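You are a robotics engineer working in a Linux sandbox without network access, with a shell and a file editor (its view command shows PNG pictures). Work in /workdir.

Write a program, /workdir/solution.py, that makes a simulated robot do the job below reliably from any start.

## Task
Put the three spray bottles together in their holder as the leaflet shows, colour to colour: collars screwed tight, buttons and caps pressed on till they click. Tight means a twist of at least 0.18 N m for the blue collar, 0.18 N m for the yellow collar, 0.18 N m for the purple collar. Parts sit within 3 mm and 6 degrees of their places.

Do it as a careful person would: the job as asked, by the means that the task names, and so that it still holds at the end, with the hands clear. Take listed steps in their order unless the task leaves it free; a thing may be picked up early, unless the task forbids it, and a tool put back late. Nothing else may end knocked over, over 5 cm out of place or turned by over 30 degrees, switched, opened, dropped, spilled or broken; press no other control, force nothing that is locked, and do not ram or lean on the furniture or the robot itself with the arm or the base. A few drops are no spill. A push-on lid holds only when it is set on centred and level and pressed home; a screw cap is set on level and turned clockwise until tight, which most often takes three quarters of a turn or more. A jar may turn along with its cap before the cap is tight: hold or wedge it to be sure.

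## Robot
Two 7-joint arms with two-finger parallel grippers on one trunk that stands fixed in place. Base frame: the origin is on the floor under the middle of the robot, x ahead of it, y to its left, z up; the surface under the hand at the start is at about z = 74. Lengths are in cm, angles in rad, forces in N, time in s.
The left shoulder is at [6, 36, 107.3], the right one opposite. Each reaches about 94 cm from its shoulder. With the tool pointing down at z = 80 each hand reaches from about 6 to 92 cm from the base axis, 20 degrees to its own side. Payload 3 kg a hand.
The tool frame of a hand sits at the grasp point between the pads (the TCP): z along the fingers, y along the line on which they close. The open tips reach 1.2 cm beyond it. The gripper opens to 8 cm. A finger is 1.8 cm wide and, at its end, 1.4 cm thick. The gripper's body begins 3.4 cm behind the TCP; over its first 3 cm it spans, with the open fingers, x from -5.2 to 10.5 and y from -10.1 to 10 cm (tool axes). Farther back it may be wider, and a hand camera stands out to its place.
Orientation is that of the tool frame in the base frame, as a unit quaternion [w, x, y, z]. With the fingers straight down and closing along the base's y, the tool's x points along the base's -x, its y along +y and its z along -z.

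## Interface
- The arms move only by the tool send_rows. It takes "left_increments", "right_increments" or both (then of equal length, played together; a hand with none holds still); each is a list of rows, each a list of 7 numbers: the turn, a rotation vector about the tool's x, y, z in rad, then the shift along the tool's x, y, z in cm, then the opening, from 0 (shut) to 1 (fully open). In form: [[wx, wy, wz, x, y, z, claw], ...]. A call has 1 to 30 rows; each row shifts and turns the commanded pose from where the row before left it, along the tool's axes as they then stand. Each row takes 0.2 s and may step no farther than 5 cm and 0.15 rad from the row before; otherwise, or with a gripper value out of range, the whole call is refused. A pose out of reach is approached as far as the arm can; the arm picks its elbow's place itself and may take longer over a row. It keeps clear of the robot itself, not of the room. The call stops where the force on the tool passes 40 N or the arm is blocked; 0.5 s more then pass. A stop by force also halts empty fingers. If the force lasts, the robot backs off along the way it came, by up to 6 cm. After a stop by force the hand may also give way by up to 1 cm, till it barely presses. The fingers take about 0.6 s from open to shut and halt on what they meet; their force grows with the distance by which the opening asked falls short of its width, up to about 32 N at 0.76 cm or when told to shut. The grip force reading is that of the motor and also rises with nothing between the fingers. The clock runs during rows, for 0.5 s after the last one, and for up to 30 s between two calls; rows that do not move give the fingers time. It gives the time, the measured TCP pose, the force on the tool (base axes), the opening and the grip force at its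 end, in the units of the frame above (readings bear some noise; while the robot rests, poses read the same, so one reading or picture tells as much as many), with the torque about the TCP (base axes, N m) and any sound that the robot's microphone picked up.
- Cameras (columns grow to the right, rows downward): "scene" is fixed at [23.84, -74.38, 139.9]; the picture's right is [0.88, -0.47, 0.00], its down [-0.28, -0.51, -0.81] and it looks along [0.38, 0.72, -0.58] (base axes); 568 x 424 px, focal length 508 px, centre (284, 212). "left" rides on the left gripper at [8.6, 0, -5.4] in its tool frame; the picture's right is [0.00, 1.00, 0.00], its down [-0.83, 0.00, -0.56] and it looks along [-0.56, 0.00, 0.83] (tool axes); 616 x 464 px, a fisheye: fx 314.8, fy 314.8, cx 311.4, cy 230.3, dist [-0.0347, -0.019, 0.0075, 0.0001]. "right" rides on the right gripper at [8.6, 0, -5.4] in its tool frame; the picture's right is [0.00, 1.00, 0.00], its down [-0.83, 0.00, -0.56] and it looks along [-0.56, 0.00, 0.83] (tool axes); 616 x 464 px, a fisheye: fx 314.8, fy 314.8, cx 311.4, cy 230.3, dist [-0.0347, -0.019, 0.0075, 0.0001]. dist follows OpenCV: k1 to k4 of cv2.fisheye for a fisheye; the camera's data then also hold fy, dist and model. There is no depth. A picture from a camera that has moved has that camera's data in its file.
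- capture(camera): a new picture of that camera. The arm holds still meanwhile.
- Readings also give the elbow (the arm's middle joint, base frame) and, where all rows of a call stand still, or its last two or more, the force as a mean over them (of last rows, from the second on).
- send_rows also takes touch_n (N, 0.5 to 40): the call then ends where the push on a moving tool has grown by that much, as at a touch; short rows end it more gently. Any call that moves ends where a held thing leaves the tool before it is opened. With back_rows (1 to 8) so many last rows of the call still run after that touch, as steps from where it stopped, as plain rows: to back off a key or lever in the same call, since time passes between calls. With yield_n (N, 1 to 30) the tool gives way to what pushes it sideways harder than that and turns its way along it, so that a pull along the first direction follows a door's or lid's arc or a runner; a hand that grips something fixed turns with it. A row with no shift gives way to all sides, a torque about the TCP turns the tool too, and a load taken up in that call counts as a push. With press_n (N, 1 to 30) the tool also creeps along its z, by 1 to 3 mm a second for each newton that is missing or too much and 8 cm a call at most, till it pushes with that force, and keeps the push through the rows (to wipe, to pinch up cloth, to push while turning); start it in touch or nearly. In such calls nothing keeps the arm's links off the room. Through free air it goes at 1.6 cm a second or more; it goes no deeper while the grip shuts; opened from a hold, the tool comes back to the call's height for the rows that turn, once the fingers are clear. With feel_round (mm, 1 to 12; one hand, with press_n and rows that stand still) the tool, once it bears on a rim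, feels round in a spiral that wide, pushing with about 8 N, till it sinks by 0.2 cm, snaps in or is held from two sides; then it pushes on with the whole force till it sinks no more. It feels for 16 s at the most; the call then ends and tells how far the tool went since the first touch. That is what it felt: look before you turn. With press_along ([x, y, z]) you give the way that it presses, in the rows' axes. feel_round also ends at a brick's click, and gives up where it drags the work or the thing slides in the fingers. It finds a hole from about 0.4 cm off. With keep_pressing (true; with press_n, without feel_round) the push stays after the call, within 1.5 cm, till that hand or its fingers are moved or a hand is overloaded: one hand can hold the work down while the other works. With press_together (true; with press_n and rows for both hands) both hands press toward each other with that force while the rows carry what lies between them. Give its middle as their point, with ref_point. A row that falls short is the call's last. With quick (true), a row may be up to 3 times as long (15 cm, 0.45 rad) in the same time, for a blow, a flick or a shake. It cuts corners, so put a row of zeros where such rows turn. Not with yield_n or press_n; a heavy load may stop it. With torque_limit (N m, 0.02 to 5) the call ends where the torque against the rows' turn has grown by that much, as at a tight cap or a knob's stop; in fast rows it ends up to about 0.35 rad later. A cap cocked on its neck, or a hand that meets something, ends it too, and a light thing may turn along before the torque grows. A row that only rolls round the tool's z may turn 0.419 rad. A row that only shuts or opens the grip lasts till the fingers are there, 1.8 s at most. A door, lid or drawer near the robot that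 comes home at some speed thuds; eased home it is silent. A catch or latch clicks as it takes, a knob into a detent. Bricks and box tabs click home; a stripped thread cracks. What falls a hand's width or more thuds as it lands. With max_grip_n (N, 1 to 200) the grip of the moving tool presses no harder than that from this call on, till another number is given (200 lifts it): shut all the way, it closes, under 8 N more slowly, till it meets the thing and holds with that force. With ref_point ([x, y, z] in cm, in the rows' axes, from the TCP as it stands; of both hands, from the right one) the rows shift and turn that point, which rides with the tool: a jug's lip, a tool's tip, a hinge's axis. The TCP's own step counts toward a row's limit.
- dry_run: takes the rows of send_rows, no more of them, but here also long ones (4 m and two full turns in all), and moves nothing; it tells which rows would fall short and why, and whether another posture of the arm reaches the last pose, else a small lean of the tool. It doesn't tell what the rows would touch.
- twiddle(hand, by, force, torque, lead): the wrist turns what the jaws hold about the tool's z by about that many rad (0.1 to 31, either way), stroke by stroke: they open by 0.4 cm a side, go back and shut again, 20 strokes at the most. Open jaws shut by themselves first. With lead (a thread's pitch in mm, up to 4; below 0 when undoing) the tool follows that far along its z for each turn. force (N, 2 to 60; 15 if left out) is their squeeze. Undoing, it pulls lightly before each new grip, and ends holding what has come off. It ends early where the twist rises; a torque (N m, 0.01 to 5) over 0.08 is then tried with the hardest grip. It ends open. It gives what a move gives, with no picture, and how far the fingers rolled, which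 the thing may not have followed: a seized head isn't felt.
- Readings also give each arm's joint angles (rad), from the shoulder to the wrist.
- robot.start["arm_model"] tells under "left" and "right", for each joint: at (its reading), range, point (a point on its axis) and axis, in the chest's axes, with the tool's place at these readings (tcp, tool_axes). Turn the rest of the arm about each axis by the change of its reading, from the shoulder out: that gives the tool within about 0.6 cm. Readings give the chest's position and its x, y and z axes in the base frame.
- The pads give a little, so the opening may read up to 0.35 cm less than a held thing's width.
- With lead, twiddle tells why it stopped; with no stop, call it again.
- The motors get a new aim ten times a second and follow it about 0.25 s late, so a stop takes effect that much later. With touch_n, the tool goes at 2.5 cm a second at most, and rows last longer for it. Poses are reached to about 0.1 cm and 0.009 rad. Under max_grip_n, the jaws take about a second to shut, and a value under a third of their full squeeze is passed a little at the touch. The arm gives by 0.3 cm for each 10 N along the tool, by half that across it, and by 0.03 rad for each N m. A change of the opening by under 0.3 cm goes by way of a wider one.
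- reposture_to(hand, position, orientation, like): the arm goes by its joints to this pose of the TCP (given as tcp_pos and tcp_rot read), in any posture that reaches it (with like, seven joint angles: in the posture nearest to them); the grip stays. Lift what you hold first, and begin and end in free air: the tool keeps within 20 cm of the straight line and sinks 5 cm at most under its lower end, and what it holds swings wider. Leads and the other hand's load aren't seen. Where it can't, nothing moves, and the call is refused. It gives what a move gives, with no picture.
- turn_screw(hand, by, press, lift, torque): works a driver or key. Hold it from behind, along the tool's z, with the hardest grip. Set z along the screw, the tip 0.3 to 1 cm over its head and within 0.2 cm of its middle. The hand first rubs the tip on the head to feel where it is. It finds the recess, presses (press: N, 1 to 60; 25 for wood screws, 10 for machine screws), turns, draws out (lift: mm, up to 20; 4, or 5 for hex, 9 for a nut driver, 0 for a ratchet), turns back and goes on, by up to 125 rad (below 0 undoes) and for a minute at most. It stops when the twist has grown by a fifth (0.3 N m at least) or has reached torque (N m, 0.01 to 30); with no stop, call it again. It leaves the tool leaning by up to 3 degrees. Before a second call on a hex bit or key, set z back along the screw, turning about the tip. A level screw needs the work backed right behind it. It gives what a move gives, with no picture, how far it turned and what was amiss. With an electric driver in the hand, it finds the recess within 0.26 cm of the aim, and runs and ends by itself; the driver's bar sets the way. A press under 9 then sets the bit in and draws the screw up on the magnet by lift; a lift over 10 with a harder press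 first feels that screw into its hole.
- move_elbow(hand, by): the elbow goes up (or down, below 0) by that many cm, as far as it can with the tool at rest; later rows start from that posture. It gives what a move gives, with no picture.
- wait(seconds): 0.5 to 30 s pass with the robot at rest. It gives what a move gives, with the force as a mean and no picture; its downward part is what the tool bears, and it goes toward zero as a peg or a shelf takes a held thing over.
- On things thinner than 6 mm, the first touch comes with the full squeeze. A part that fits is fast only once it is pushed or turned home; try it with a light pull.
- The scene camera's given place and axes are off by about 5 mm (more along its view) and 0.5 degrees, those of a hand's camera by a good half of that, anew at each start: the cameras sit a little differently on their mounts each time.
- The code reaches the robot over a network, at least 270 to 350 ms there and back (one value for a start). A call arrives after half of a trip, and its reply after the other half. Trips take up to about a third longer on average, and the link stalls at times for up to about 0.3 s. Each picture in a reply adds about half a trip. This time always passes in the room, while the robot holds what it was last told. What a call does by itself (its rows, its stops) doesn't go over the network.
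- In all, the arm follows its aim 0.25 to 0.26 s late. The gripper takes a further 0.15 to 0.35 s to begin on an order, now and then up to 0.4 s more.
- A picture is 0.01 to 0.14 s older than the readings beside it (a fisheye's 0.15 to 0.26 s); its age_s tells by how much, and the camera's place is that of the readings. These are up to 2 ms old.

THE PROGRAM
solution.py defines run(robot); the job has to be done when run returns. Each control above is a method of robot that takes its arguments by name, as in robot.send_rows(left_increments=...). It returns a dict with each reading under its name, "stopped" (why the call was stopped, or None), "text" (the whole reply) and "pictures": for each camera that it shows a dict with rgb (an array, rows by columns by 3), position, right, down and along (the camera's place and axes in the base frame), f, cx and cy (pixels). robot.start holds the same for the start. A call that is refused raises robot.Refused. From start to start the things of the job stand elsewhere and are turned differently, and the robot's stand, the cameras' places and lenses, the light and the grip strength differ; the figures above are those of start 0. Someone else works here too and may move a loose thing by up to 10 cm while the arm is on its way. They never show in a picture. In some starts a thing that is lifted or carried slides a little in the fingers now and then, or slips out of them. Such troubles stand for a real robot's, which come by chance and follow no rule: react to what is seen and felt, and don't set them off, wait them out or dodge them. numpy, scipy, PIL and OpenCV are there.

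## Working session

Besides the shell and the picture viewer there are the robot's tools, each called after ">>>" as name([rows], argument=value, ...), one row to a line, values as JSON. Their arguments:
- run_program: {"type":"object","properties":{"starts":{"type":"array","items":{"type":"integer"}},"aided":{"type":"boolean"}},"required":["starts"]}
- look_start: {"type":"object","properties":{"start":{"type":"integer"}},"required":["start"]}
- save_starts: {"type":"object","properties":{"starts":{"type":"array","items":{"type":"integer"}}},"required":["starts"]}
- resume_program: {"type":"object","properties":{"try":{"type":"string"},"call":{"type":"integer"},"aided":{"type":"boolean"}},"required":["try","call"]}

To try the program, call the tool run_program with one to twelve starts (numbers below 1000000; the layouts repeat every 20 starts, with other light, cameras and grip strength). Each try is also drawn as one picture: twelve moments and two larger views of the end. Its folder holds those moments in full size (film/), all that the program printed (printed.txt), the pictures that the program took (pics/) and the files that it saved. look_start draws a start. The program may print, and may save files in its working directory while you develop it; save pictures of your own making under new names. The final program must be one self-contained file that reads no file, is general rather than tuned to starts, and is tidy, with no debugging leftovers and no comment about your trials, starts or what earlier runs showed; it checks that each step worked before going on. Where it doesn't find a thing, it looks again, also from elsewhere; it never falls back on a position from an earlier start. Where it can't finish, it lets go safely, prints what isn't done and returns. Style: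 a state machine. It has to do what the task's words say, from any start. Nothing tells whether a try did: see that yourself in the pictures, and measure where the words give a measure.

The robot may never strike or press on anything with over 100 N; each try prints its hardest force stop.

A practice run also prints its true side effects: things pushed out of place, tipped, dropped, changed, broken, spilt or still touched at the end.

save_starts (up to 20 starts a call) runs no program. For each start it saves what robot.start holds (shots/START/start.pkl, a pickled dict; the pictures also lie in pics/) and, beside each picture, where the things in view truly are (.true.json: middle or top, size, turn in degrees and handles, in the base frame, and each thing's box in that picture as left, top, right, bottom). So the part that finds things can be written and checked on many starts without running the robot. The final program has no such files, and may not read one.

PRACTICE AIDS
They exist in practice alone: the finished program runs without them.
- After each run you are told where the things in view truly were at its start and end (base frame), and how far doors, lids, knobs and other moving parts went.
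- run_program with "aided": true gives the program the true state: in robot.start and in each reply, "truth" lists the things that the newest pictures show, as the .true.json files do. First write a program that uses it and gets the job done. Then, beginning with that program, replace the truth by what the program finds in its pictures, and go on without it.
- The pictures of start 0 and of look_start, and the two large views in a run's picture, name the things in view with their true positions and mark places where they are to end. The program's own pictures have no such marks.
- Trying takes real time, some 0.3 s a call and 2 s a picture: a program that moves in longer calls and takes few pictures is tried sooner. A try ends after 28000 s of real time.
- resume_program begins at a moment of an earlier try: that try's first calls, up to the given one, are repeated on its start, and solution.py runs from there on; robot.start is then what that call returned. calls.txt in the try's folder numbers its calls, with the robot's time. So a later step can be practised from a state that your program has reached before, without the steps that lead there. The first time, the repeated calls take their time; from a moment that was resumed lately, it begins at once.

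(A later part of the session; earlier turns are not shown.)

```bash
cd /workdir; cat dev/src/c_arm.py dev/src/d_plan.py
```

```text
# ---------------------------------------------------------------- arms

FULL_OPENING = 8.0
FINGER_ROOM = 1.1
WRIST_RADIUS = 7.0
TWIST_RANGE = (-3.2, 1.65)
THREAD_PITCH_MM = 3.0


class Setback(Exception):
    """A step did not go as planned; the state machine decides what follows."""


@dataclass(eq=False)
class Pose:
    """A tool pose: fingers down, turned by yaw, then tipped by pitch toward the camera's side."""
    pos: np.ndarray
    yaw: float
    pitch: float

    @cached_property
    def rot(self):
        cos, sin = math.cos(self.pitch), math.sin(self.pitch)
        return spun(self.yaw) @ [[-cos, 0, -sin], [0, 1, 0], [sin, 0, -cos]]

    def raised(self, height):
        return replace(self, pos=self.pos + height * UP)

    def at_height(self, z):
        return self.raised(z - self.pos[2])

    def towards(self, other, share):
        return Pose(self.pos + share * (other.pos - self.pos), self.yaw + share * (other.yaw - self.yaw),
                    self.pitch + share * (other.pitch - self.pitch))


def tip_depth(pitch):
    """How far the finger tips reach below the grasp point."""
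    return 1.2 * math.cos(pitch) + 0.9 * abs(math.sin(pitch))


class Arm:
    def __init__(self, robot, name):
        self.robot, self.name, self.side = robot, name, 1 if name == "left" else -1
        self.shoulder = np.array([6.0, 36.0 * self.side, 107.3])
        self.home = Pose(np.array([42.0, 48.0 * self.side, 106.0]), 0.0, 0.0)
        self.clicked = False    # whether a click has been heard since this was last reset
        self.read(robot.start, 0.0)
        self.opening = min(self.width, FULL_OPENING)
        self.camera = Camera(robot.start["pictures"][name], self.pose.pos, self.rot)

    def read(self, reply, yaw_near):
        self.reply = reply
        w, x, y, z = reply[f"{self.name}_tcp_rot"]
        self.rot = rot = Rotation.from_quat([x, y, z, w]).as_matrix()
        yaw = yaw_near + wrapped(math.atan2(-rot[0, 1], rot[1, 1]) - yaw_near)
        self.pose = Pose(np.array(reply[f"{self.name}_tcp_pos"], float), yaw, math.atan2(rot[2, 0], -rot[2, 2]))
        self.width = reply[f"{self.name}_grip_width"]
        self.force = np.array(reply[f"{self.name}_force"])
        self.twist_felt = reply[f"{self.name}_moment"][2]
        self.joints = reply[f"{self.name}_joint angles"]
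        self.listen(reply)

    def listen(self, reply):
        sounds = [line for line in reply.get("text", "").splitlines() if line.startswith("heard")]
        self.clicked |= any("snap" in line or "click" in line for line in sounds)

    def look(self):
        reply = self.robot.capture(camera=self.name)
        self.listen(reply)
        return View(reply["pictures"][self.name], self.camera, self.width)

    def send(self, steps, turn=0.0, **options):
        """Plays steps (turn and shift in the tool's axes); tells whether the call was stopped."""
        rows = [[*map(float, step), self.opening / FULL_OPENING] for step in steps]
        reply = self.robot.send_rows(**{f"{self.name}_increments": rows}, **options)
        self.read(reply, self.pose.yaw + turn / 2)
        return bool(reply["stopped"])

    def follow(self, poses, stride=4.0, **options):
        """Moves through the poses along straight lines; tells whether it was stopped."""
        path = [self.pose]
        for pose in poses:
            last = path[-1]
            angle = math.hypot(pose.yaw - last.yaw, pose.pitch - last.pitch)
            count = math.ceil(max(np.linalg.norm(pose.pos - last.pos) / stride, angle / 0.13, 1e-6))
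            path += [last.towards(pose, (i + 1) / count) for i in range(count)]
        rots = [self.rot] + [pose.rot for pose in path[1:]]
        steps = [np.r_[Rotation.from_matrix(rot.T @ after).as_rotvec(), rot.T @ (end.pos - start.pos)]
                 for rot, after, start, end in zip(rots, rots[1:], path, path[1:])]
        return any(self.send(steps[i:i + 30], path[min(i + 30, len(steps))].yaw - path[i].yaw, **options)
                   for i in range(0, len(steps), 30))

    def shift(self, offset, stride=1.0, **options):
        count = math.ceil(np.linalg.norm(offset) / stride + 1e-6)
        return self.send([np.r_[0, 0, 0, self.rot.T @ offset / count]] * count, **options)

    def rest(self, rows, **options):
        return self.send(np.zeros((rows, 6)), **options)

    def set_opening(self, opening):
        self.opening = min(opening, FULL_OPENING)
        self.rest(2)

    def feel_way_down(self, force):
        self.shift(0.3 * UP)
        self.rest(2, press_n=force, feel_round=3, press_along=(self.rot.T @ -UP).tolist())

    def press_till_click(self):
        for force in (12, 18, 25):
            if not self.clicked:
                self.rest(6, press_n=force, press_along=(self.rot.T @ -UP).tolist())

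    def twiddle(self, angle, torque):
        """Turns what stands between the fingers; tells how far, and whether something stopped it."""
        reply = self.robot.twiddle(hand=self.name, by=angle, force=20, torque=torque,
                                   lead=math.copysign(THREAD_PITCH_MM, angle))
        self.read(reply, self.bearing(self.pose.pos) + self.side * reply[f"{self.name}_joint angles"][6])
        self.opening = min(self.width, FULL_OPENING)
        return abs(reply["fingers rolled"]), bool(reply["stopped"])

    def tighten(self, torque):
        """Grips and turns in small steps; tells whether the wrist has felt the torque beyond doubt."""
        self.set_opening(0.0)
        felt = []
        for _ in range(25):
            self.send([[0, 0, 0.02, 0, 0, 0], [0] * 6, [0] * 6])
            felt.insert(0, self.twist_felt)
            if any(np.mean(felt[:n]) > torque + 0.09 / math.sqrt(n) for n in range(1, len(felt) + 1)):
                return True
        return False

    def remoteness(self, pos):
        """How far a point is from the distance at which the arm works best."""
        return abs(np.linalg.norm((pos - self.shoulder)[:2]) - 52)

    def bearing(self, pos):
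        return math.atan2(pos[1] - self.shoulder[1], pos[0] - self.shoulder[0])

    def yaw_for(self, pos, twist):
        return self.bearing(pos) + self.side * twist

    def wrist(self, pose):
        """The middle of the wrist joint."""
        axis = pose.rot[:, 2]
        flange = pose.pos - 20.7 * axis
        outward = unit((flange - self.shoulder) * [1, 1, 0])
        return flange - 8.8 * unit(outward - (outward @ axis) * axis)

    def strain(self, pose):
        """How awkward a pose is for the arm; infinite if it can't be reached."""
        axis, wrist = pose.rot[:, 2], self.wrist(pose) - self.shoulder
        span, outward = np.linalg.norm(wrist), unit((pose.pos - 20.7 * axis - self.shoulder) * [1, 1, 0])
        if not 24.0 < span < 70.3 or self.side * pose.pos[1] < -26:
            return math.inf
        forearm = 0.21 - math.asin(wrist[2] / span) + math.acos((span ** 2 + 478) / (78.6 * span))
        bend = math.atan2(-axis[2], axis @ outward) - forearm
        twist = self.side * (pose.yaw - self.bearing(pose.pos))
        sideways = abs(outward[0] * axis[1] - outward[1] * axis[0])
        if bend < -0.3 or not TWIST_RANGE[0] + 1.5 * sideways <= twist <= TWIST_RANGE[1] - 1.5 * sideways:
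            return math.inf
        return (0.4 * max(0.0, span - 66) + 0.2 * max(0.0, 27 - span) + 8 * max(0.0, 0.1 - bend) + 3 * (bend < 0)
                + 0.3 * sideways / (0.3 + abs(bend)) + 0.04 * abs(twist + 0.3))

    def straighten(self):
        """Brings a swivelled elbow or a flipped wrist back, with the tool where it is."""
        if abs(self.joints[2]) < 0.65 and abs(self.joints[4]) < 1.5:
            return
        pose, bearing = self.pose, self.bearing(self.pose.pos)
        x, y, z, w = Rotation.from_matrix(pose.rot).as_quat()
        like = [-self.side * bearing, 0.0, 0.0, 2.3, 0.0, 1.0, self.side * (pose.yaw - bearing)]
        try:
            reply = self.robot.reposture_to(hand=self.name, position=pose.pos.tolist(),
                                            orientation=[w, x, y, z], like=like)
        except self.robot.Refused:
            return
        self.read(reply, pose.yaw)


# ---------------------------------------------------------------- room for the hand

HAND_SKIN = np.vstack([box.skin(0.6 if box.half.min() < 4 else 1.6) for box in PALM + MOUNTS])


def hand_skin(opening):
    return np.vstack([HAND_SKIN] + [box.skin(0.35) for box in finger_boxes(opening)])


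def clearance(skin, pose, boxes, enough, too_little=-math.inf):
    """The least distance between points that ride with the tool and the boxes, between two limits."""
    points, least = pose.rot @ skin.T + pose.pos[:, None], enough
    low, high = points.min(1), points.max(1)
    for box in boxes:
        start, end = box.centre - box.extent - enough, box.centre + box.extent + enough
        if least >= too_little and (end > low).all() and (start < high).all():
            near = points[:, ((points > start[:, None]) & (points < end[:, None])).all(0)]
            least = min(least, box.gap(near.T).min(initial=enough))
    return least


# ---------------------------------------------------------------- what is known of the table

ORDER = ("bottle", "pump", "collar", "button", "cap")


def colour_of(kind, bottle):
    return "white" if kind in ("pump", "button") else bottle


class Scene:
    def __init__(self):
        self.holder = self.stand = self.leaflet = None
        self.loose = []                                     # parts that are not home yet
        self.strays = []                                    # what looks like a part but can't be grasped
        self.stacks = {colour: [] for colour in COLOURS}    # parts in the pockets, lowest first
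        self.doubt = np.zeros(WORKSPACE.shape[:2])          # cells that may hold something else

    def fixtures(self):
        return [thing for thing in (self.holder, self.stand, self.leaflet) if thing]

    def things(self, without=()):
        everything = self.fixtures() + self.loose + self.strays + sum(self.stacks.values(), [])
        return [thing for thing in everything if thing not in without]

    def seat_of(self, kind, colour):
        """A part as it will stand when it is home."""
        stack = self.stacks[colour]
        pos = self.holder.pocket(colour) + SHAPES[kind].seat * UP
        if stack:
            pos[:2] = [part for part in stack if part.kind != "button"][-1].pos[:2]
        return Part(kind, colour_of(kind, colour), pos, self.holder.rot)

    def loose_like(self, model):
        return [part for part in self.loose if part.name == model.name]

    def add_parts(self, views, kind, colour, count):
        """Takes up as many parts of a kind and colour as are missing, if the pictures show them."""
        found = []
        if kind == "pump" and self.stand:
            slots = [self.stand.pos + self.stand.rot @ [0, y, 0] for y in Stand.SLOTS]
            found = [sight_part(views, Part(kind, colour, slot), 1.0, self.fixtures()) for slot in slots]
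        elif kind != "pump" and count:
            found = find_parts(views, kind, colour, self.things())
        new = [part for part, score in found if score > FOUND
               and all(np.linalg.norm(part.middle - other.middle) > 1.4 for other in self.loose + self.strays)]
        self.loose += new[:count]

    def add_seated(self, views, kind, colour):
        """Takes up a part that has come to stand on its seat or above it."""
        stack = self.stacks[colour]
        part, score = sight_seated(views, self.seat_of(kind, colour), stack, self.things(without=stack))
        if score > FOUND + 0.1:
            self.loose.append(part)

    def follow_stand(self, views):
        """If the stand has been moved, notes its new place and forgets the pumps at the old one."""
        old, new = self.stand, find_stand(views, 1)
        if new and (old is None or np.linalg.norm(new.pos - old.pos) > 1.5
                    or abs(wrapped(heading(new.rot) - heading(old.rot), math.pi)) > 0.15):
            self.stand = new
            self.loose = [part for part in self.loose if part.kind != "pump" or part.lying]

    def refit_stack(self, view, colour, others=()):
        """Updates the places of the parts in a pocket, if the picture bears them out."""
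        stack = self.stacks[colour]
        blockers = self.things(without=stack) + list(others)
        found, _ = locate([view], [stack], 0.35, blockers)
        found, support = fit([view], found, (0.1, 0.1, 0, 0, 0, 0.04), blockers)
        if support > 0.45:
            for i, part in enumerate(found):
                rest = blockers + found[:i] + found[i + 1:]
                (single,), own = fit([view], [part], (0.05, 0.05, 0, 0, 0, 0), rest)
                stack[i] = single if own > 0.6 and len(view.edges_of([single], rest)) > 28 else part

    def top_sits(self, view, colour, rise):
        """Tells whether the picture shows the top part of a stack upright, so much above its seat."""
        self.refit_stack(view, colour)
        top = self.stacks[colour][-1:]
        (seen,), support = fit([view], top, (0.05, 0.05, 0.3, 0.03, 0.03, 0), self.things(without=top))
        error = seen.pos[2] - self.seat_of(seen.kind, colour).pos[2] - rise
        return support > 0.55 and abs(error) < 0.22 and seen.tilt < 0.08

    def note_doubts(self, bare):
        """Marks what is neither bare table nor a known thing; on the table it weighs more."""
        doubt = ~bare
        for box in boxes_of(self.things()):
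            doubt &= box.gap(WORKSPACE + (TABLE + 0.3) * UP) > 1.5
        patches, _ = ndimage.label(bare)
        table = patches == np.bincount(patches[bare]).argmax()
        hull = cv2.convexHull(np.argwhere(table)[:, ::-1].astype(np.int32))
        inside = cv2.fillConvexPoly(np.zeros(bare.shape, np.uint8), hull, 1)
        self.doubt = ndimage.binary_opening(doubt, np.ones((3, 3))) * (0.15 + 0.85 * inside)

    def roomy_spots(self, near):
        """Bare places on the table, far from tall things, the best first."""
        spots = WORKSPACE[::4, ::4] + TABLE * UP
        room = np.minimum(CELL * ndimage.distance_transform_edt(self.doubt == 0)[::4, ::4] - 4, 8.0)
        for thing in self.things():
            small = isinstance(thing, Part) and thing.kind != "bottle"
            for box in thing.boxes():
                room = np.minimum(room, 2 * box.gap(spots) - 6 if small else box.gap(spots) - 6)
        score = room - 0.08 * np.linalg.norm(spots - near, axis=-1)
        return spots[room > 0][np.argsort(-score[room > 0])]


# ---------------------------------------------------------------- choosing poses

PITCHES = (0.0, 0.2, -0.2, 0.35, -0.35, 0.5, -0.5, 0.65, 0.8)
OFFSETS = (0.0, 0.3, -0.3, 0.6, -0.6)
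HOVER = 7.0
AWKWARD = 4.0


@dataclass(eq=False)
class Plan:
    """How a part is picked up, and whether it then goes home or is only set down elsewhere."""
    part: Part
    arm: Arm = None
    grasp: Pose = None
    cost: float = math.inf
    homeward: bool = True


def cheapest(plans):
    return min(plans, key=lambda plan: plan.cost)


def gripped(part, arm):
    """A part in the tool frame, as the fingers have centred and squared it."""
    held = within(part, arm.pose.pos, arm.rot)
    axis, closing = unit(held.rot[:, 2] * [1, 0, 1]), np.array([0.0, 1.0, 0.0])
    return replace(held, pos=held.pos * [1, 0, 1], rot=np.column_stack([np.cross(closing, axis), closing, axis]))


def upright_pitch(held):
    """The pitch at which a part, given in the tool frame, stands upright."""
    return math.atan2(held.rot[0, 2], -held.rot[2, 2])


def resting_pitch(held):
    """The pitch for setting a held part down, and how many quarter turns it then lacks to upright."""
    upright, low, high = upright_pitch(held), min(PITCHES), max(PITCHES)
    pitches = [upright - math.copysign(quarters * math.pi / 2, upright) for quarters in range(3)]
    quarters = next(i for i, pitch in enumerate(pitches) if low - 0.32 < pitch < high + 0.32)
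    return min(high, max(low, pitches[quarters])), quarters


def holding_pose(held, seat, yaw):
    """The tool pose at which the held part stands upright on the seat."""
    pose = Pose(seat.pos, yaw, upright_pitch(held))
    return replace(pose, pos=seat.pos - pose.rot @ held.pos)


def grasp_pose(part, yaw, pitch, offset=0.0):
    """The pose in which the fingers hold a part and their tips stay above its lowest face."""
    pose, shape = Pose(part.pos, yaw, pitch), part.shape
    lean = math.acos(min(1.0, abs(pose.rot[:, 2] @ part.rot[:, 2])))
    height = shape.grip + tip_depth(lean) - tip_depth(0.0)
    pos = part.at(shape.top - height if part.tilt > 2.4 else height) + spun(yaw) @ [offset, 0, 0]
    pos[2] = max(pos[2], part.lowest + tip_depth(pitch) + 0.2)
    return replace(pose, pos=pos)


class Planner:
    def __init__(self, scene, arms):
        self.scene, self.arms = scene, arms
        self.blocked = []       # plans whose way down was blocked

    def yaws_for(self, arm, part):
        """The yaws at which the fingers close squarely on a part."""
        if part.lying:
            square, step = math.atan2(part.rot[1, 2], part.rot[0, 2]), math.pi
        elif part.kind == "bottle":
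            square, step = heading(part.rot), math.pi / 2
        else:
            nearest = min(self.scene.fixtures(), key=lambda thing: thing.boxes()[0].gap(part.pos))
            square, step = heading(nearest.rot), math.pi / 16
        bearing = arm.bearing(part.pos)
        yaws = bearing + wrapped(square - bearing, step) + spread(2 * math.pi, step)
        return [yaw for yaw in yaws if TWIST_RANGE[0] <= arm.side * (yaw - bearing) <= TWIST_RANGE[1]]

    def crowding(self, skin, pose, wrist, boxes):
        """How tight a pose is for the hand; infinite if it would touch something."""
        body = HAND_SKIN @ pose.rot.T + pose.pos
        room = min(clearance(skin, pose, boxes, 1.6, 0.12), 2 * (body[:, 2].min() - TABLE))
        if wrist[2] < TABLE + 22:
            room = min(room, min(box.gap(wrist) for box in boxes) - WRIST_RADIUS)
        if room < 0.12:
            return math.inf
        low, doubt = body[body[:, 2] < TABLE + 11], self.scene.doubt
        cells = np.rint((low[:, :2] - WORKSPACE[0, 0, :2]) / CELL).astype(int)
        unknown = doubt[tuple(cells.clip(0, np.array(doubt.shape) - 1).T)].sum()
        return 2.0 * (1.6 - room) ** 2 + 20 * max(0.0, 0.4 - room) + min(3.0, unknown / 80)

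    def best_pose(self, arm, options, part, things, bound=math.inf):
        """Of poses with their own costs, the one with the least strain and crowding, and its cost."""
        things = [thing for thing in things
                  if not isinstance(thing, Part) or np.linalg.norm((thing.pos - part.pos)[:2]) > 0.8]
        boxes, skin = boxes_of(things), hand_skin(part.shape.width + FINGER_ROOM)
        near = [thing for thing in things if np.linalg.norm(thing.pos - part.pos) < 25]
        ranked = [(cost + max(arm.strain(pose), arm.strain(pose.raised(12))), pose) for pose, cost in options]
        best = None, math.inf
        for cost, pose in sorted(ranked, key=lambda item: item[0]):
            if cost >= min(bound, best[1]):
                break
            eye, mark = pose.pos + pose.rot @ arm.camera.seat_pos, part.at(max(0.3, part.shape.top - 2))[None]
            cost += self.crowding(skin, pose, arm.wrist(pose), boxes)
            if cost < best[1]:
                cost += sum(any(thing.covers(eye + rise * UP, mark)[0] for thing in near) for rise in (3, HOVER))
                best = min(best, (pose, cost), key=lambda item: item[1])
        return best

    def grasps(self, arm, part, pitch, offset, homeward):
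        """The grasps at one pitch and offset, each with its cost."""
        for yaw in self.yaws_for(arm, part):
            pose = grasp_pose(part, yaw, pitch, offset)
            _, quarters = resting_pitch(within(part, pose.pos, pose.rot))
            if quarters == 0 or not homeward:
                failures = sum(plan.part is part and plan.arm is arm and abs(plan.grasp.yaw - yaw) < 0.5
                               and abs(plan.grasp.pitch - pitch) < 0.25 for plan in self.blocked)
                yield pose, 8 * quarters + 5 * failures

    def picking(self, part, busy_arm, seat=None, things=None):
        """The arm and grasp that suit picking a part up and, given its seat, putting it home."""
        best, things = Plan(part), things or self.scene.things()
        offsets = OFFSETS[:1] if part.lying or part.kind in ("bottle", "pump") else OFFSETS
        for offset, pitch, arm in itertools.product(offsets, PITCHES, self.arms):
            cost = 2.5 * abs(pitch) + 7 * abs(offset) + 0.3 * (arm is not busy_arm)
            if cost >= best.cost:
                continue
            options = self.grasps(arm, part, pitch, offset, bool(seat))
            grasp, picking = self.best_pose(arm, options, part, things, best.cost - cost)
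            cost += picking
            if seat and grasp:
                cost += self.placing(arm, within(part, grasp.pos, grasp.rot), seat, grasp.yaw, best.cost - cost)[1]
            if cost < best.cost:
                best = Plan(part, arm, grasp, cost, bool(seat))
        return best

    def placing(self, arm, held, seat, yaw_now, bound=math.inf):
        options = [(holding_pose(held, seat, yaw), 0.03 * abs(yaw - yaw_now)) for yaw in self.yaws_for(arm, seat)]
        return self.best_pose(arm, options, seat, self.scene.things(), bound)

    def fetching(self, seat, busy_arm):
        """The plan for a seat; failing that, one that stands its part up or moves a neighbour away."""
        parts = self.scene.loose_like(seat)
        plan = cheapest([Plan(None)] + [self.picking(part, busy_arm, seat) for part in parts
                                        if part.tilt < 0.3 or part.kind == "pump"])
        neighbours = [other for other in self.scene.loose if other not in parts and other.kind != "pump"
                      and any(np.linalg.norm(other.pos - part.pos) < 12 for part in parts)]
        for others in (parts, neighbours):
            if others and plan.arm is None:
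                plan = cheapest(self.picking(part, busy_arm) for part in others)
        return plan

    def screwing(self, collar, busy_arm):
        plans = []
        for arm in self.arms:
            options = [(grasp_pose(collar, yaw, 0.0), 0.5 * (arm is not busy_arm)) for yaw in self.yaws_for(arm, collar)]
            plans.append(Plan(collar, arm, *self.best_pose(arm, options, collar, self.scene.things())))
        return cheapest(plans)

    def parking(self, arm, held):
        """A pose that sets the held part down where it can be picked up well, leaning either way."""
        pitch, quarters = resting_pitch(held)
        leans = (min(PITCHES), max(PITCHES)) if quarters else (0.0,)
        rot = Pose(arm.pose.pos, 0.0, pitch).rot
        height = max(0.1 + tip_depth(pitch), -carried(held, 0.0, rot).lowest)
        best = None, math.inf
        for spot in self.scene.roomy_spots(arm.pose.pos)[:600:10]:
            pos, options = spot + height * UP, []
            for yaw in arm.bearing(spot) + spread(math.pi, math.pi / 8):
                later = max(arm.strain(Pose(pos, yaw, lean)) for lean in leans)
                options.append((Pose(pos, yaw, pitch), later + 0.03 * abs(yaw - arm.pose.yaw)))
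            found = self.best_pose(arm, options, replace(held, pos=spot), self.scene.things(), best[1])
            best = min(best, found, key=lambda item: item[1])
            if best[1] < 1.0:
                break
        return best[0]

    def clearing(self, busy_arm):
        """A plan to move a part away that the filled holder would hem in; None if there is no need."""
        scene = self.scene
        for part in scene.loose:
            if part.kind in ORDER[2:] and scene.holder.boxes()[0].gap(part.pos) < 10:
                stacks = [scene.seat_of(kind, colour) for kind in ORDER[:ORDER.index(part.kind) + 1]
                          for colour in COLOURS]
                later = self.picking(part, busy_arm, things=scene.fixtures() + stacks)
                if later.cost > AWKWARD and (now := self.picking(part, busy_arm)).cost < later.cost:
                    return now
        return None
```

```bash
cd /workdir; cat dev/src/e_job.py
```

```text
# ---------------------------------------------------------------- the state machine

class State(Enum):
    SURVEY = auto()
    CALIBRATE = auto()
    MAP = auto()
    CHOOSE = auto()
    SEARCH = auto()
    APPROACH = auto()
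    GRASP = auto()
    PARK = auto()
    CARRY = auto()
    SEAT = auto()
    RELEASE = auto()
    SCREW = auto()
    RECOVER = auto()
    FINISH = auto()
    DONE = auto()


SURVEY_POSES = ((44, 42, 0.35), (46, 14, 0.35), (58, 14, 0.0), (58, 38, 0.1))
ALIGNED = 0.08
PATIENCE = 14           # setbacks allowed in one step
TIGHT = 0.18


class Job:
    def __init__(self, robot):
        self.robot = robot
        self.arms = [Arm(robot, "right"), Arm(robot, "left")]
        self.arm = None         # the arm that is away from its home pose
        self.scene = Scene()
        self.planner = Planner(self.scene, self.arms)
        self.views = []
        self.steps = [(kind, colour) for kind in ORDER for colour in COLOURS]
        self.undone = []
        self.setbacks = 0
        self.plan = None        # how the part at hand is picked up
        self.held = None        # the part between the fingers, in the tool frame
        self.lost = None        # a part to look for, at its last known place
        self.parking = None     # the pose in which the held part is to be set down

    def run(self):
        state = State.SURVEY
        while state is not State.DONE:
            try:
                state = getattr(self, state.name.lower())()
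            except (Setback, self.robot.Refused) as setback:
                print(f"{state.name.lower()}: {setback}")
                self.setbacks += 1
                state = State.RECOVER if self.setbacks < 2 * PATIENCE else State.DONE

    # ---- moving about

    def use(self, arm):
        """Only one arm at a time works over the table."""
        if self.arm not in (None, arm):
            self.travel(self.arm.home, FULL_OPENING)
        self.arm = arm

    def travel(self, goal, opening=None):
        """Goes up, across at the lowest safe height, and down to the goal."""
        arm, start = self.arm, self.arm.pose
        skin = hand_skin(max(arm.width, opening or 0))[::5]
        if self.held:
            skin = np.vstack([skin] + [box.skin(1.0) for box in self.held.boxes()])
        boxes = boxes_of(self.scene.things()) + [TABLE_TOP]
        radius = min(np.linalg.norm((pose.pos - arm.shoulder)[:2]) for pose in (start, goal))
        for z in [*np.arange(max(start.pos[2], goal.pos[2]), 110, 2.0), 110]:
            across = [start.towards(goal, k).at_height(z) for k in np.linspace(0, 1, 13)]
            for pose in across:
                outward = (pose.pos - arm.shoulder) * [1, 1, 0]
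                pose.pos += unit(outward) * max(0.0, min(radius, 40) - np.linalg.norm(outward))
            if all(clearance(skin, pose, boxes, 2.5, 2.5) >= 2.5 for pose in across):
                break
        stopped = z > start.pos[2] + 0.2 and arm.follow(across[:1])
        if not stopped:
            if z > 92 and not self.held:
                arm.straighten()
            arm.opening = arm.opening if opening is None else opening
            far = max(np.linalg.norm(goal.pos - start.pos) / 4, abs(goal.yaw - start.yaw) / 0.13) > 8
            stopped = arm.follow((across[3::3] if far else across[-1:]) + [goal])
        self.check_grip()
        if stopped:
            raise Setback("the arm was stopped on its way")
        if np.linalg.norm(arm.pose.pos - goal.pos) > 1.5:
            raise Setback("the arm fell short")

    def check_grip(self):
        held, arm = self.held, self.arm
        if held and arm.width < 0.25:
            self.held, self.lost = None, carried(held, arm.pose.pos, arm.rot)
            raise Setback(f"the {held} has left the fingers")

    def look_from(self, arm, pose):
        """A picture from a pose, or from as near to it as the arm gets."""
        try:
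            self.use(arm)
            self.travel(pose, FULL_OPENING)
        except Setback as setback:
            print(f"look: {setback}")
        return self.arm.look()

    def look_pose(self, arm, point, twist, distance):
        """A pose that shows a point with the wrist at a given twist; None if there is none."""
        boxes, skin = boxes_of(self.scene.things()) + [TABLE_TOP], hand_skin(FULL_OPENING)[::5]
        for extra, pitch in itertools.product((0, 4, 9), (0.3, 0.1, 0.5, -0.15)):
            rot = Pose(point, arm.yaw_for(point, twist), pitch).rot
            eye = point - (distance + extra) * rot @ arm.camera.seat_rot[:, 2]
            pose = Pose(eye - rot @ arm.camera.seat_pos, arm.yaw_for(point, twist), pitch)
            if arm.strain(pose) < 1.5 and clearance(skin, pose, boxes, 3.0) >= 3.0:
                return pose
        return None

    def look_round(self, point, twists, distance=28.0):
        """Pictures of a point from several sides, taken one by one as they are asked for."""
        for twist in twists:
            for arm in sorted(self.arms, key=lambda arm: arm.remoteness(point) + 12 * (arm is not self.arm)):
                pose = self.look_pose(arm, point, twist, distance)
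                if pose:
                    yield self.look_from(arm, pose)
                    break

    def busy_arm_first(self):
        return sorted(self.arms, key=lambda arm: arm is not self.arm)

    # ---- getting to know the table

    def survey(self):
        self.arm, scene = self.arms[1], self.scene
        for yaw in (0.0, -0.6):
            for arm in self.arms:
                poses = [Pose(np.array([x, y * arm.side, 104.0]), yaw * arm.side, pitch)
                         for x, y, pitch in SURVEY_POSES]
                self.views += [self.look_from(arm, pose) for pose in poses]
                arm.camera.learn_table([view for view in self.views if view.camera is arm.camera])
            scene.holder, scene.stand = find_holder(self.views), find_stand(self.views, len(COLOURS))
            scene.leaflet = find_leaflet(self.views, bare_table(self.views))
            if len(scene.fixtures()) == 3:
                break
        if scene.holder is None:
            print("the holder was not found")
            return State.FINISH
        return State.CALIBRATE

    def calibrate(self):
        scene = self.scene
        for arm in self.busy_arm_first():
            for twists in ((1.2, -0.2, -1.5, -2.7), (-2.0, -0.8, 0.6)):
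                poses = [self.look_pose(arm, scene.holder.pos, twist, 25.0) for twist in twists]
                self.views += [self.look_from(arm, pose) for pose in poses if pose]
                own = [view for view in self.views if view.camera is arm.camera]
                holder, support = calibrate(arm.camera, own, scene.holder)
                if support > 0.8:
                    scene.holder = holder
                    break
        return State.MAP

    def map(self):
        self.add_missing(self.views)
        for point in self.hiding_places():
            if not self.missing():
                break
            self.views += self.look_round(point, (-2.8, -1.4))
            self.add_missing(self.views)
        self.scene.note_doubts(bare_table(self.views))
        return State.CHOOSE

    def missing(self):
        """How many parts of each kind and colour are still needed and have no known place."""
        needed = Counter((kind, colour_of(kind, colour)) for kind, colour in self.steps)
        return needed - Counter(part.name for part in self.scene.loose)

    def add_missing(self, views):
        for name, count in self.missing().items():
            self.scene.add_parts(views, *name, count)

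    def hiding_places(self):
        """Points on the table to look at again: behind the tall things, then all over."""
        scene = self.scene
        places = [thing.pos + thing.rot @ [6, 0, 0] for thing in (scene.stand, scene.holder) if thing]
        places += [np.array([x, y, 0.0]) for x, y in ((35, -40), (35, 0), (35, 40), (70, 40), (70, 5), (70, -35))]
        return [np.r_[place[:2], TABLE] for place in places]

    def search(self):
        """Looks for the lost part, first round its last known place, then everywhere."""
        scene, lost, seat, views = self.scene, self.lost, self.seat_now(), []
        self.lost = None
        for point in [np.r_[lost.pos[:2], TABLE]] + self.hiding_places():
            for view in self.look_round(point, (-0.2, -2.6, -1.4)):
                views.append(view)
                if lost.kind == "pump":
                    scene.follow_stand(views)
                if lost.name == seat.name:
                    scene.add_seated(views, *self.steps[0])
                scene.add_parts(views, *lost.name, self.missing()[lost.name])
                if not self.missing()[lost.name]:
                    return State.CHOOSE
            if lost.name != seat.name or scene.loose_like(seat):
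                return State.CHOOSE
        return self.give_up("none was found that could be grasped")

    # ---- choosing what to do

    def seat_now(self):
        return self.scene.seat_of(*self.steps[0])

    def advance(self):
        self.steps.pop(0)
        self.setbacks = 0
        return State.CHOOSE

    def give_up(self, reason):
        """Leaves this step, and what would go on top of it, undone."""
        kind, colour = self.steps[0]
        self.undone.append(f"{kind} of the {colour} bottle: {reason}")
        self.undone += [f"{k} of the {c} bottle" for k, c in self.steps[1:] if c == colour]
        self.steps[1:] = [step for step in self.steps[1:] if step[1] != colour]
        return self.advance()

    def choose(self):
        if not self.steps:
            return State.FINISH
        if self.setbacks > PATIENCE:
            return self.give_up("too many setbacks")
        scene, seat = self.scene, self.seat_now()
        if any(part.kind == seat.kind == "collar" for part in scene.stacks[self.steps[0][1]]):
            return State.SCREW
        if not scene.loose_like(seat):
            self.lost = seat
            return State.SEARCH
        clearing = seat.kind == "bottle" and self.setbacks < 4 and self.planner.clearing(self.arm)
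        self.plan = clearing or self.planner.fetching(seat, self.arm)
        if self.plan.arm:
            return State.APPROACH
        print(f"there is no room to grasp the {seat}")
        scene.strays += scene.loose_like(seat)
        scene.loose = [part for part in scene.loose if part not in scene.strays]
        return State.CHOOSE

    # ---- picking up and setting down

    def approach(self):
        """Goes above the part, and corrects its place and the grasp by a close picture."""
        plan, old, scene = self.plan, self.plan.part, self.scene
        self.use(plan.arm)
        self.travel(plan.grasp.raised(HOVER), old.shape.width + FINGER_ROOM)
        part = resight(plan.arm.look(), old, scene.things(without=[old]))
        if part is None:
            scene.loose.remove(old)
            self.lost = old
            raise Setback(f"the {old} is not where it was seen")
        turn = part.rot @ old.rot.T
        grasp = Pose(part.pos + turn @ (plan.grasp.pos - old.pos), plan.grasp.yaw + heading(turn), plan.grasp.pitch)
        change = np.linalg.norm(grasp.pos - plan.grasp.pos) + 3 * abs(heading(turn))
        old.pos, old.rot, plan.grasp = part.pos, part.rot, grasp
        if change > 0.6:
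            self.setbacks += 1
            return State.CHOOSE
        return State.GRASP

    def grasp(self):
        arm, plan, part = self.arm, self.plan, self.plan.part
        stopped = arm.follow([plan.grasp.raised(HOVER - 1), plan.grasp.raised(0.3)], stride=1.0, touch_n=4)
        if stopped and arm.pose.pos[2] > plan.grasp.pos[2] + 0.6:
            self.planner.blocked.append(plan)
            raise Setback("the hand met something on its way down")
        arm.follow([plan.grasp], touch_n=4)
        arm.set_opening(0.0)
        if abs(arm.width - part.shape.width) > 0.35:
            raise Setback(f"the fingers did not close on the {part}")
        self.scene.loose.remove(part)
        self.held = gripped(part, arm)
        if plan.homeward:
            return State.CARRY
        self.parking = self.planner.parking(arm, self.held) or plan.grasp
        self.setbacks += 1
        return State.PARK

    def park(self):
        """Sets the held part down away from its seat."""
        arm, goal, held = self.arm, self.parking, self.held
        self.travel(goal.raised(4.0 - held.shape.bottom))
        arm.follow([goal.raised(-0.3)], stride=0.5, touch_n=3)
        self.check_grip()
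        self.lost = carried(held, arm.pose.pos, arm.rot)
        self.let_go(HOVER)
        return State.SEARCH

    def let_go(self, rise):
        self.arm.set_opening(max(self.arm.width + FINGER_ROOM, self.arm.opening))
        self.held = None
        self.arm.shift(rise * UP, stride=2.0)

    # ---- putting home

    def carry(self):
        seat = self.seat_now()
        goal, _ = self.planner.placing(self.arm, self.held, seat, self.arm.pose.yaw)
        if goal is None:
            raise Setback(f"there is no room to put the {self.held} home")
        self.travel(goal.raised(seat.shape.entry + 2.0))
        return State.SEAT

    def sight_held(self, view):
        """Where the held part is in the picture; it may have slid or tipped in the fingers."""
        expected = carried(self.held, view.tool_pos, view.tool_rot)
        part, slid = locate_held(view, expected, self.scene.things())
        if slid:
            self.held = within(part, view.tool_pos, view.tool_rot)
        return part

    def sight_seat(self, view, held):
        """The held part's seat, by the pocket or by what stands in it as the picture shows them."""
        scene, (kind, colour) = self.scene, self.steps[0]
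        if kind != "bottle":
            scene.refit_stack(view, colour, [held])
            return self.seat_now()
        blockers = scene.things(without=[scene.holder]) + [held]
        found, _ = locate([view], [[scene.holder]], 0.35, blockers)
        (holder,), support = fit([view], found, (0.2, 0.2, 0, 0, 0, 0.01), blockers)
        holder = holder if support > 0.45 else scene.holder
        return Part(kind, colour, holder.pocket(colour), holder.rot)

    def align(self, height, nudge):
        """Brings the held part over its seat, at a height above it, by what the camera shows.

        Returns the seat and the height of the grasp point at which the part is home.
        """
        arm = self.arm
        for _ in range(4):
            view = arm.look()
            held = self.sight_held(view)
            seat = self.sight_seat(view, held)
            error = seat.pos + nudge + height * UP - held.pos
            turn = wrapped(heading(seat.rot) - heading(held.rot), math.pi / 2) if held.kind == "bottle" else 0.0
            home = holding_pose(self.held, seat, arm.pose.yaw + turn)
            if held.tilt < 0.03:
                home = replace(home, pos=arm.pose.pos + seat.pos - held.pos)
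            goal = replace(home, pos=home.pos + nudge + height * UP)
            miss = np.linalg.norm(error[:2]) + 2 * abs(turn) + 0.2 * abs(error[2]) + 2 * held.tilt
            if miss > ALIGNED:
                way = [goal.at_height(arm.pose.pos[2]), goal] if error[2] < -1 else [goal]
                arm.follow(way, stride=1.0, touch_n=4)
                self.check_grip()
            if miss < 3 * ALIGNED:
                break
        return seat, home.pos[2]

    def seat(self):
        """Lowers the part onto its seat; where it catches, tries again a little to the side."""
        arm, (kind, colour) = self.arm, self.steps[0]
        shape, snaps = SHAPES[kind], kind in ("button", "cap")
        arm.clicked = False
        for attempt in range(14):
            if abs(arm.width - shape.width) > 0.35:
                raise Setback(f"the {self.held} has slid too far in the fingers")
            nudge = 0.04 * math.sqrt(max(0, attempt - 1)) * spun(2.4 * attempt)[:, 0]
            seat, home = self.align(shape.snug + 0.25, nudge)
            down = home + shape.thread
            arm.shift((down - 0.6 - arm.pose.pos[2]) * UP, stride=0.25, touch_n=8 if snaps else 3)
            self.check_grip()
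            caught = arm.pose.pos[2] > down + 0.25 and not arm.clicked
            if caught and (kind == "bottle" or attempt % 4 == 3 and kind != "collar"):
                arm.feel_way_down(12 if snaps else 7)
                self.check_grip()
            if arm.clicked or arm.pose.pos[2] < down + 0.25:
                if snaps:
                    arm.press_till_click()
                self.scene.stacks[colour].append(replace(seat, pos=seat.pos + shape.thread * UP))
                return State.RELEASE
            arm.shift((home + shape.snug + 0.25 - arm.pose.pos[2]) * UP)
        raise Setback(f"the {self.held} does not go home")

    def release(self):
        kind, colour = self.steps[0]
        clicked = self.arm.clicked and kind in ("button", "cap")
        self.let_go(4.0)
        if not (self.sits(colour, SHAPES[kind].thread) or clicked):
            self.lost = self.scene.stacks[colour].pop()
            raise Setback(f"the {self.lost} does not sit right")
        return State.SCREW if kind == "collar" else self.advance()

    def sits(self, colour, rise):
        """Tells whether the top part of a stack is seen upright, so much above its seat."""
        scene = self.scene
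        others = self.look_round(scene.stacks[colour][-1].pos, (-0.2, -1.6), 18.0)
        return any(scene.top_sits(view, colour, rise) for view in itertools.chain([self.arm.look()], others))

    def reach_collar(self, plan, height):
        """Puts the open fingers round the collar, which rests at a height above its seat."""
        arm, shape = self.arm, plan.part.shape
        pos = self.scene.stacks[self.steps[0][1]][-1].pos
        grasp = replace(plan.grasp, pos=np.r_[pos[:2], self.seat_now().pos[2] + height + shape.grip])
        arm.set_opening(shape.width + FINGER_ROOM)
        arm.follow([replace(grasp, pos=arm.pose.pos)])
        arm.follow([grasp], stride=1.0, touch_n=4)

    def hover_over_collar(self, plan):
        self.use(plan.arm)
        self.travel(plan.grasp.raised(3.5), plan.part.shape.width + FINGER_ROOM)
        self.scene.refit_stack(plan.arm.look(), self.steps[0][1])

    def screw(self):
        """Runs the collar down, feels that it is tight and sees that it is low; else undoes it."""
        colour, thread = self.steps[0][1], SHAPES["collar"].thread
        stack = self.scene.stacks[colour]
        plan = self.planner.screwing(stack[-1], self.arm)
        if plan.grasp is None:
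            return self.give_up("there is no room to turn it")
        self.hover_over_collar(plan)
        arm, wound, tight = plan.arm, 0.0, False
        for height in (thread, 0.1, 0.1):
            if not tight:
                self.reach_collar(plan, height)
                angle, stopped = arm.twiddle(16.0, TIGHT + 0.07)
                wound += angle
                if stopped:
                    self.reach_collar(plan, 0.1)
                    tight = arm.tighten(TIGHT)
        self.let_go(4.0)
        stack[-1] = replace(stack[-1], pos=np.r_[stack[-1].pos[:2], self.seat_now().pos[2]])
        if tight and self.sits(colour, 0.0):
            return self.advance()
        self.hover_over_collar(plan)
        left = min(wound, 14.0) + 2.0
        while left > 0.5:
            self.reach_collar(plan, thread * max(0.0, 1 - left / 16))
            left -= max(1.0, arm.twiddle(-left, 3 * TIGHT)[0])
        self.lost = stack.pop()
        raise Setback(f"the {self.lost} does not screw down")

    # ---- when things go wrong, and the end

    def recover(self):
        """Puts back what is held, and gets the hand clear."""
        if self.held and self.setbacks < PATIENCE + 3:
            self.parking = self.plan.grasp
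            return State.PARK
        if self.held:
            self.arm.shift((TABLE - self.arm.pose.pos[2]) * UP, touch_n=3)
        self.let_go(HOVER)
        return State.SEARCH if self.lost and self.steps else State.CHOOSE

    def finish(self):
        self.travel(self.arm.home, FULL_OPENING)
        return State.DONE


def run(robot):
    job = Job(robot)
    job.run()
    undone = job.undone + [f"{kind} of the {colour} bottle" for kind, colour in job.steps]
    print("not done: " + "; ".join(undone) if undone else "all three bottles are put together")
```

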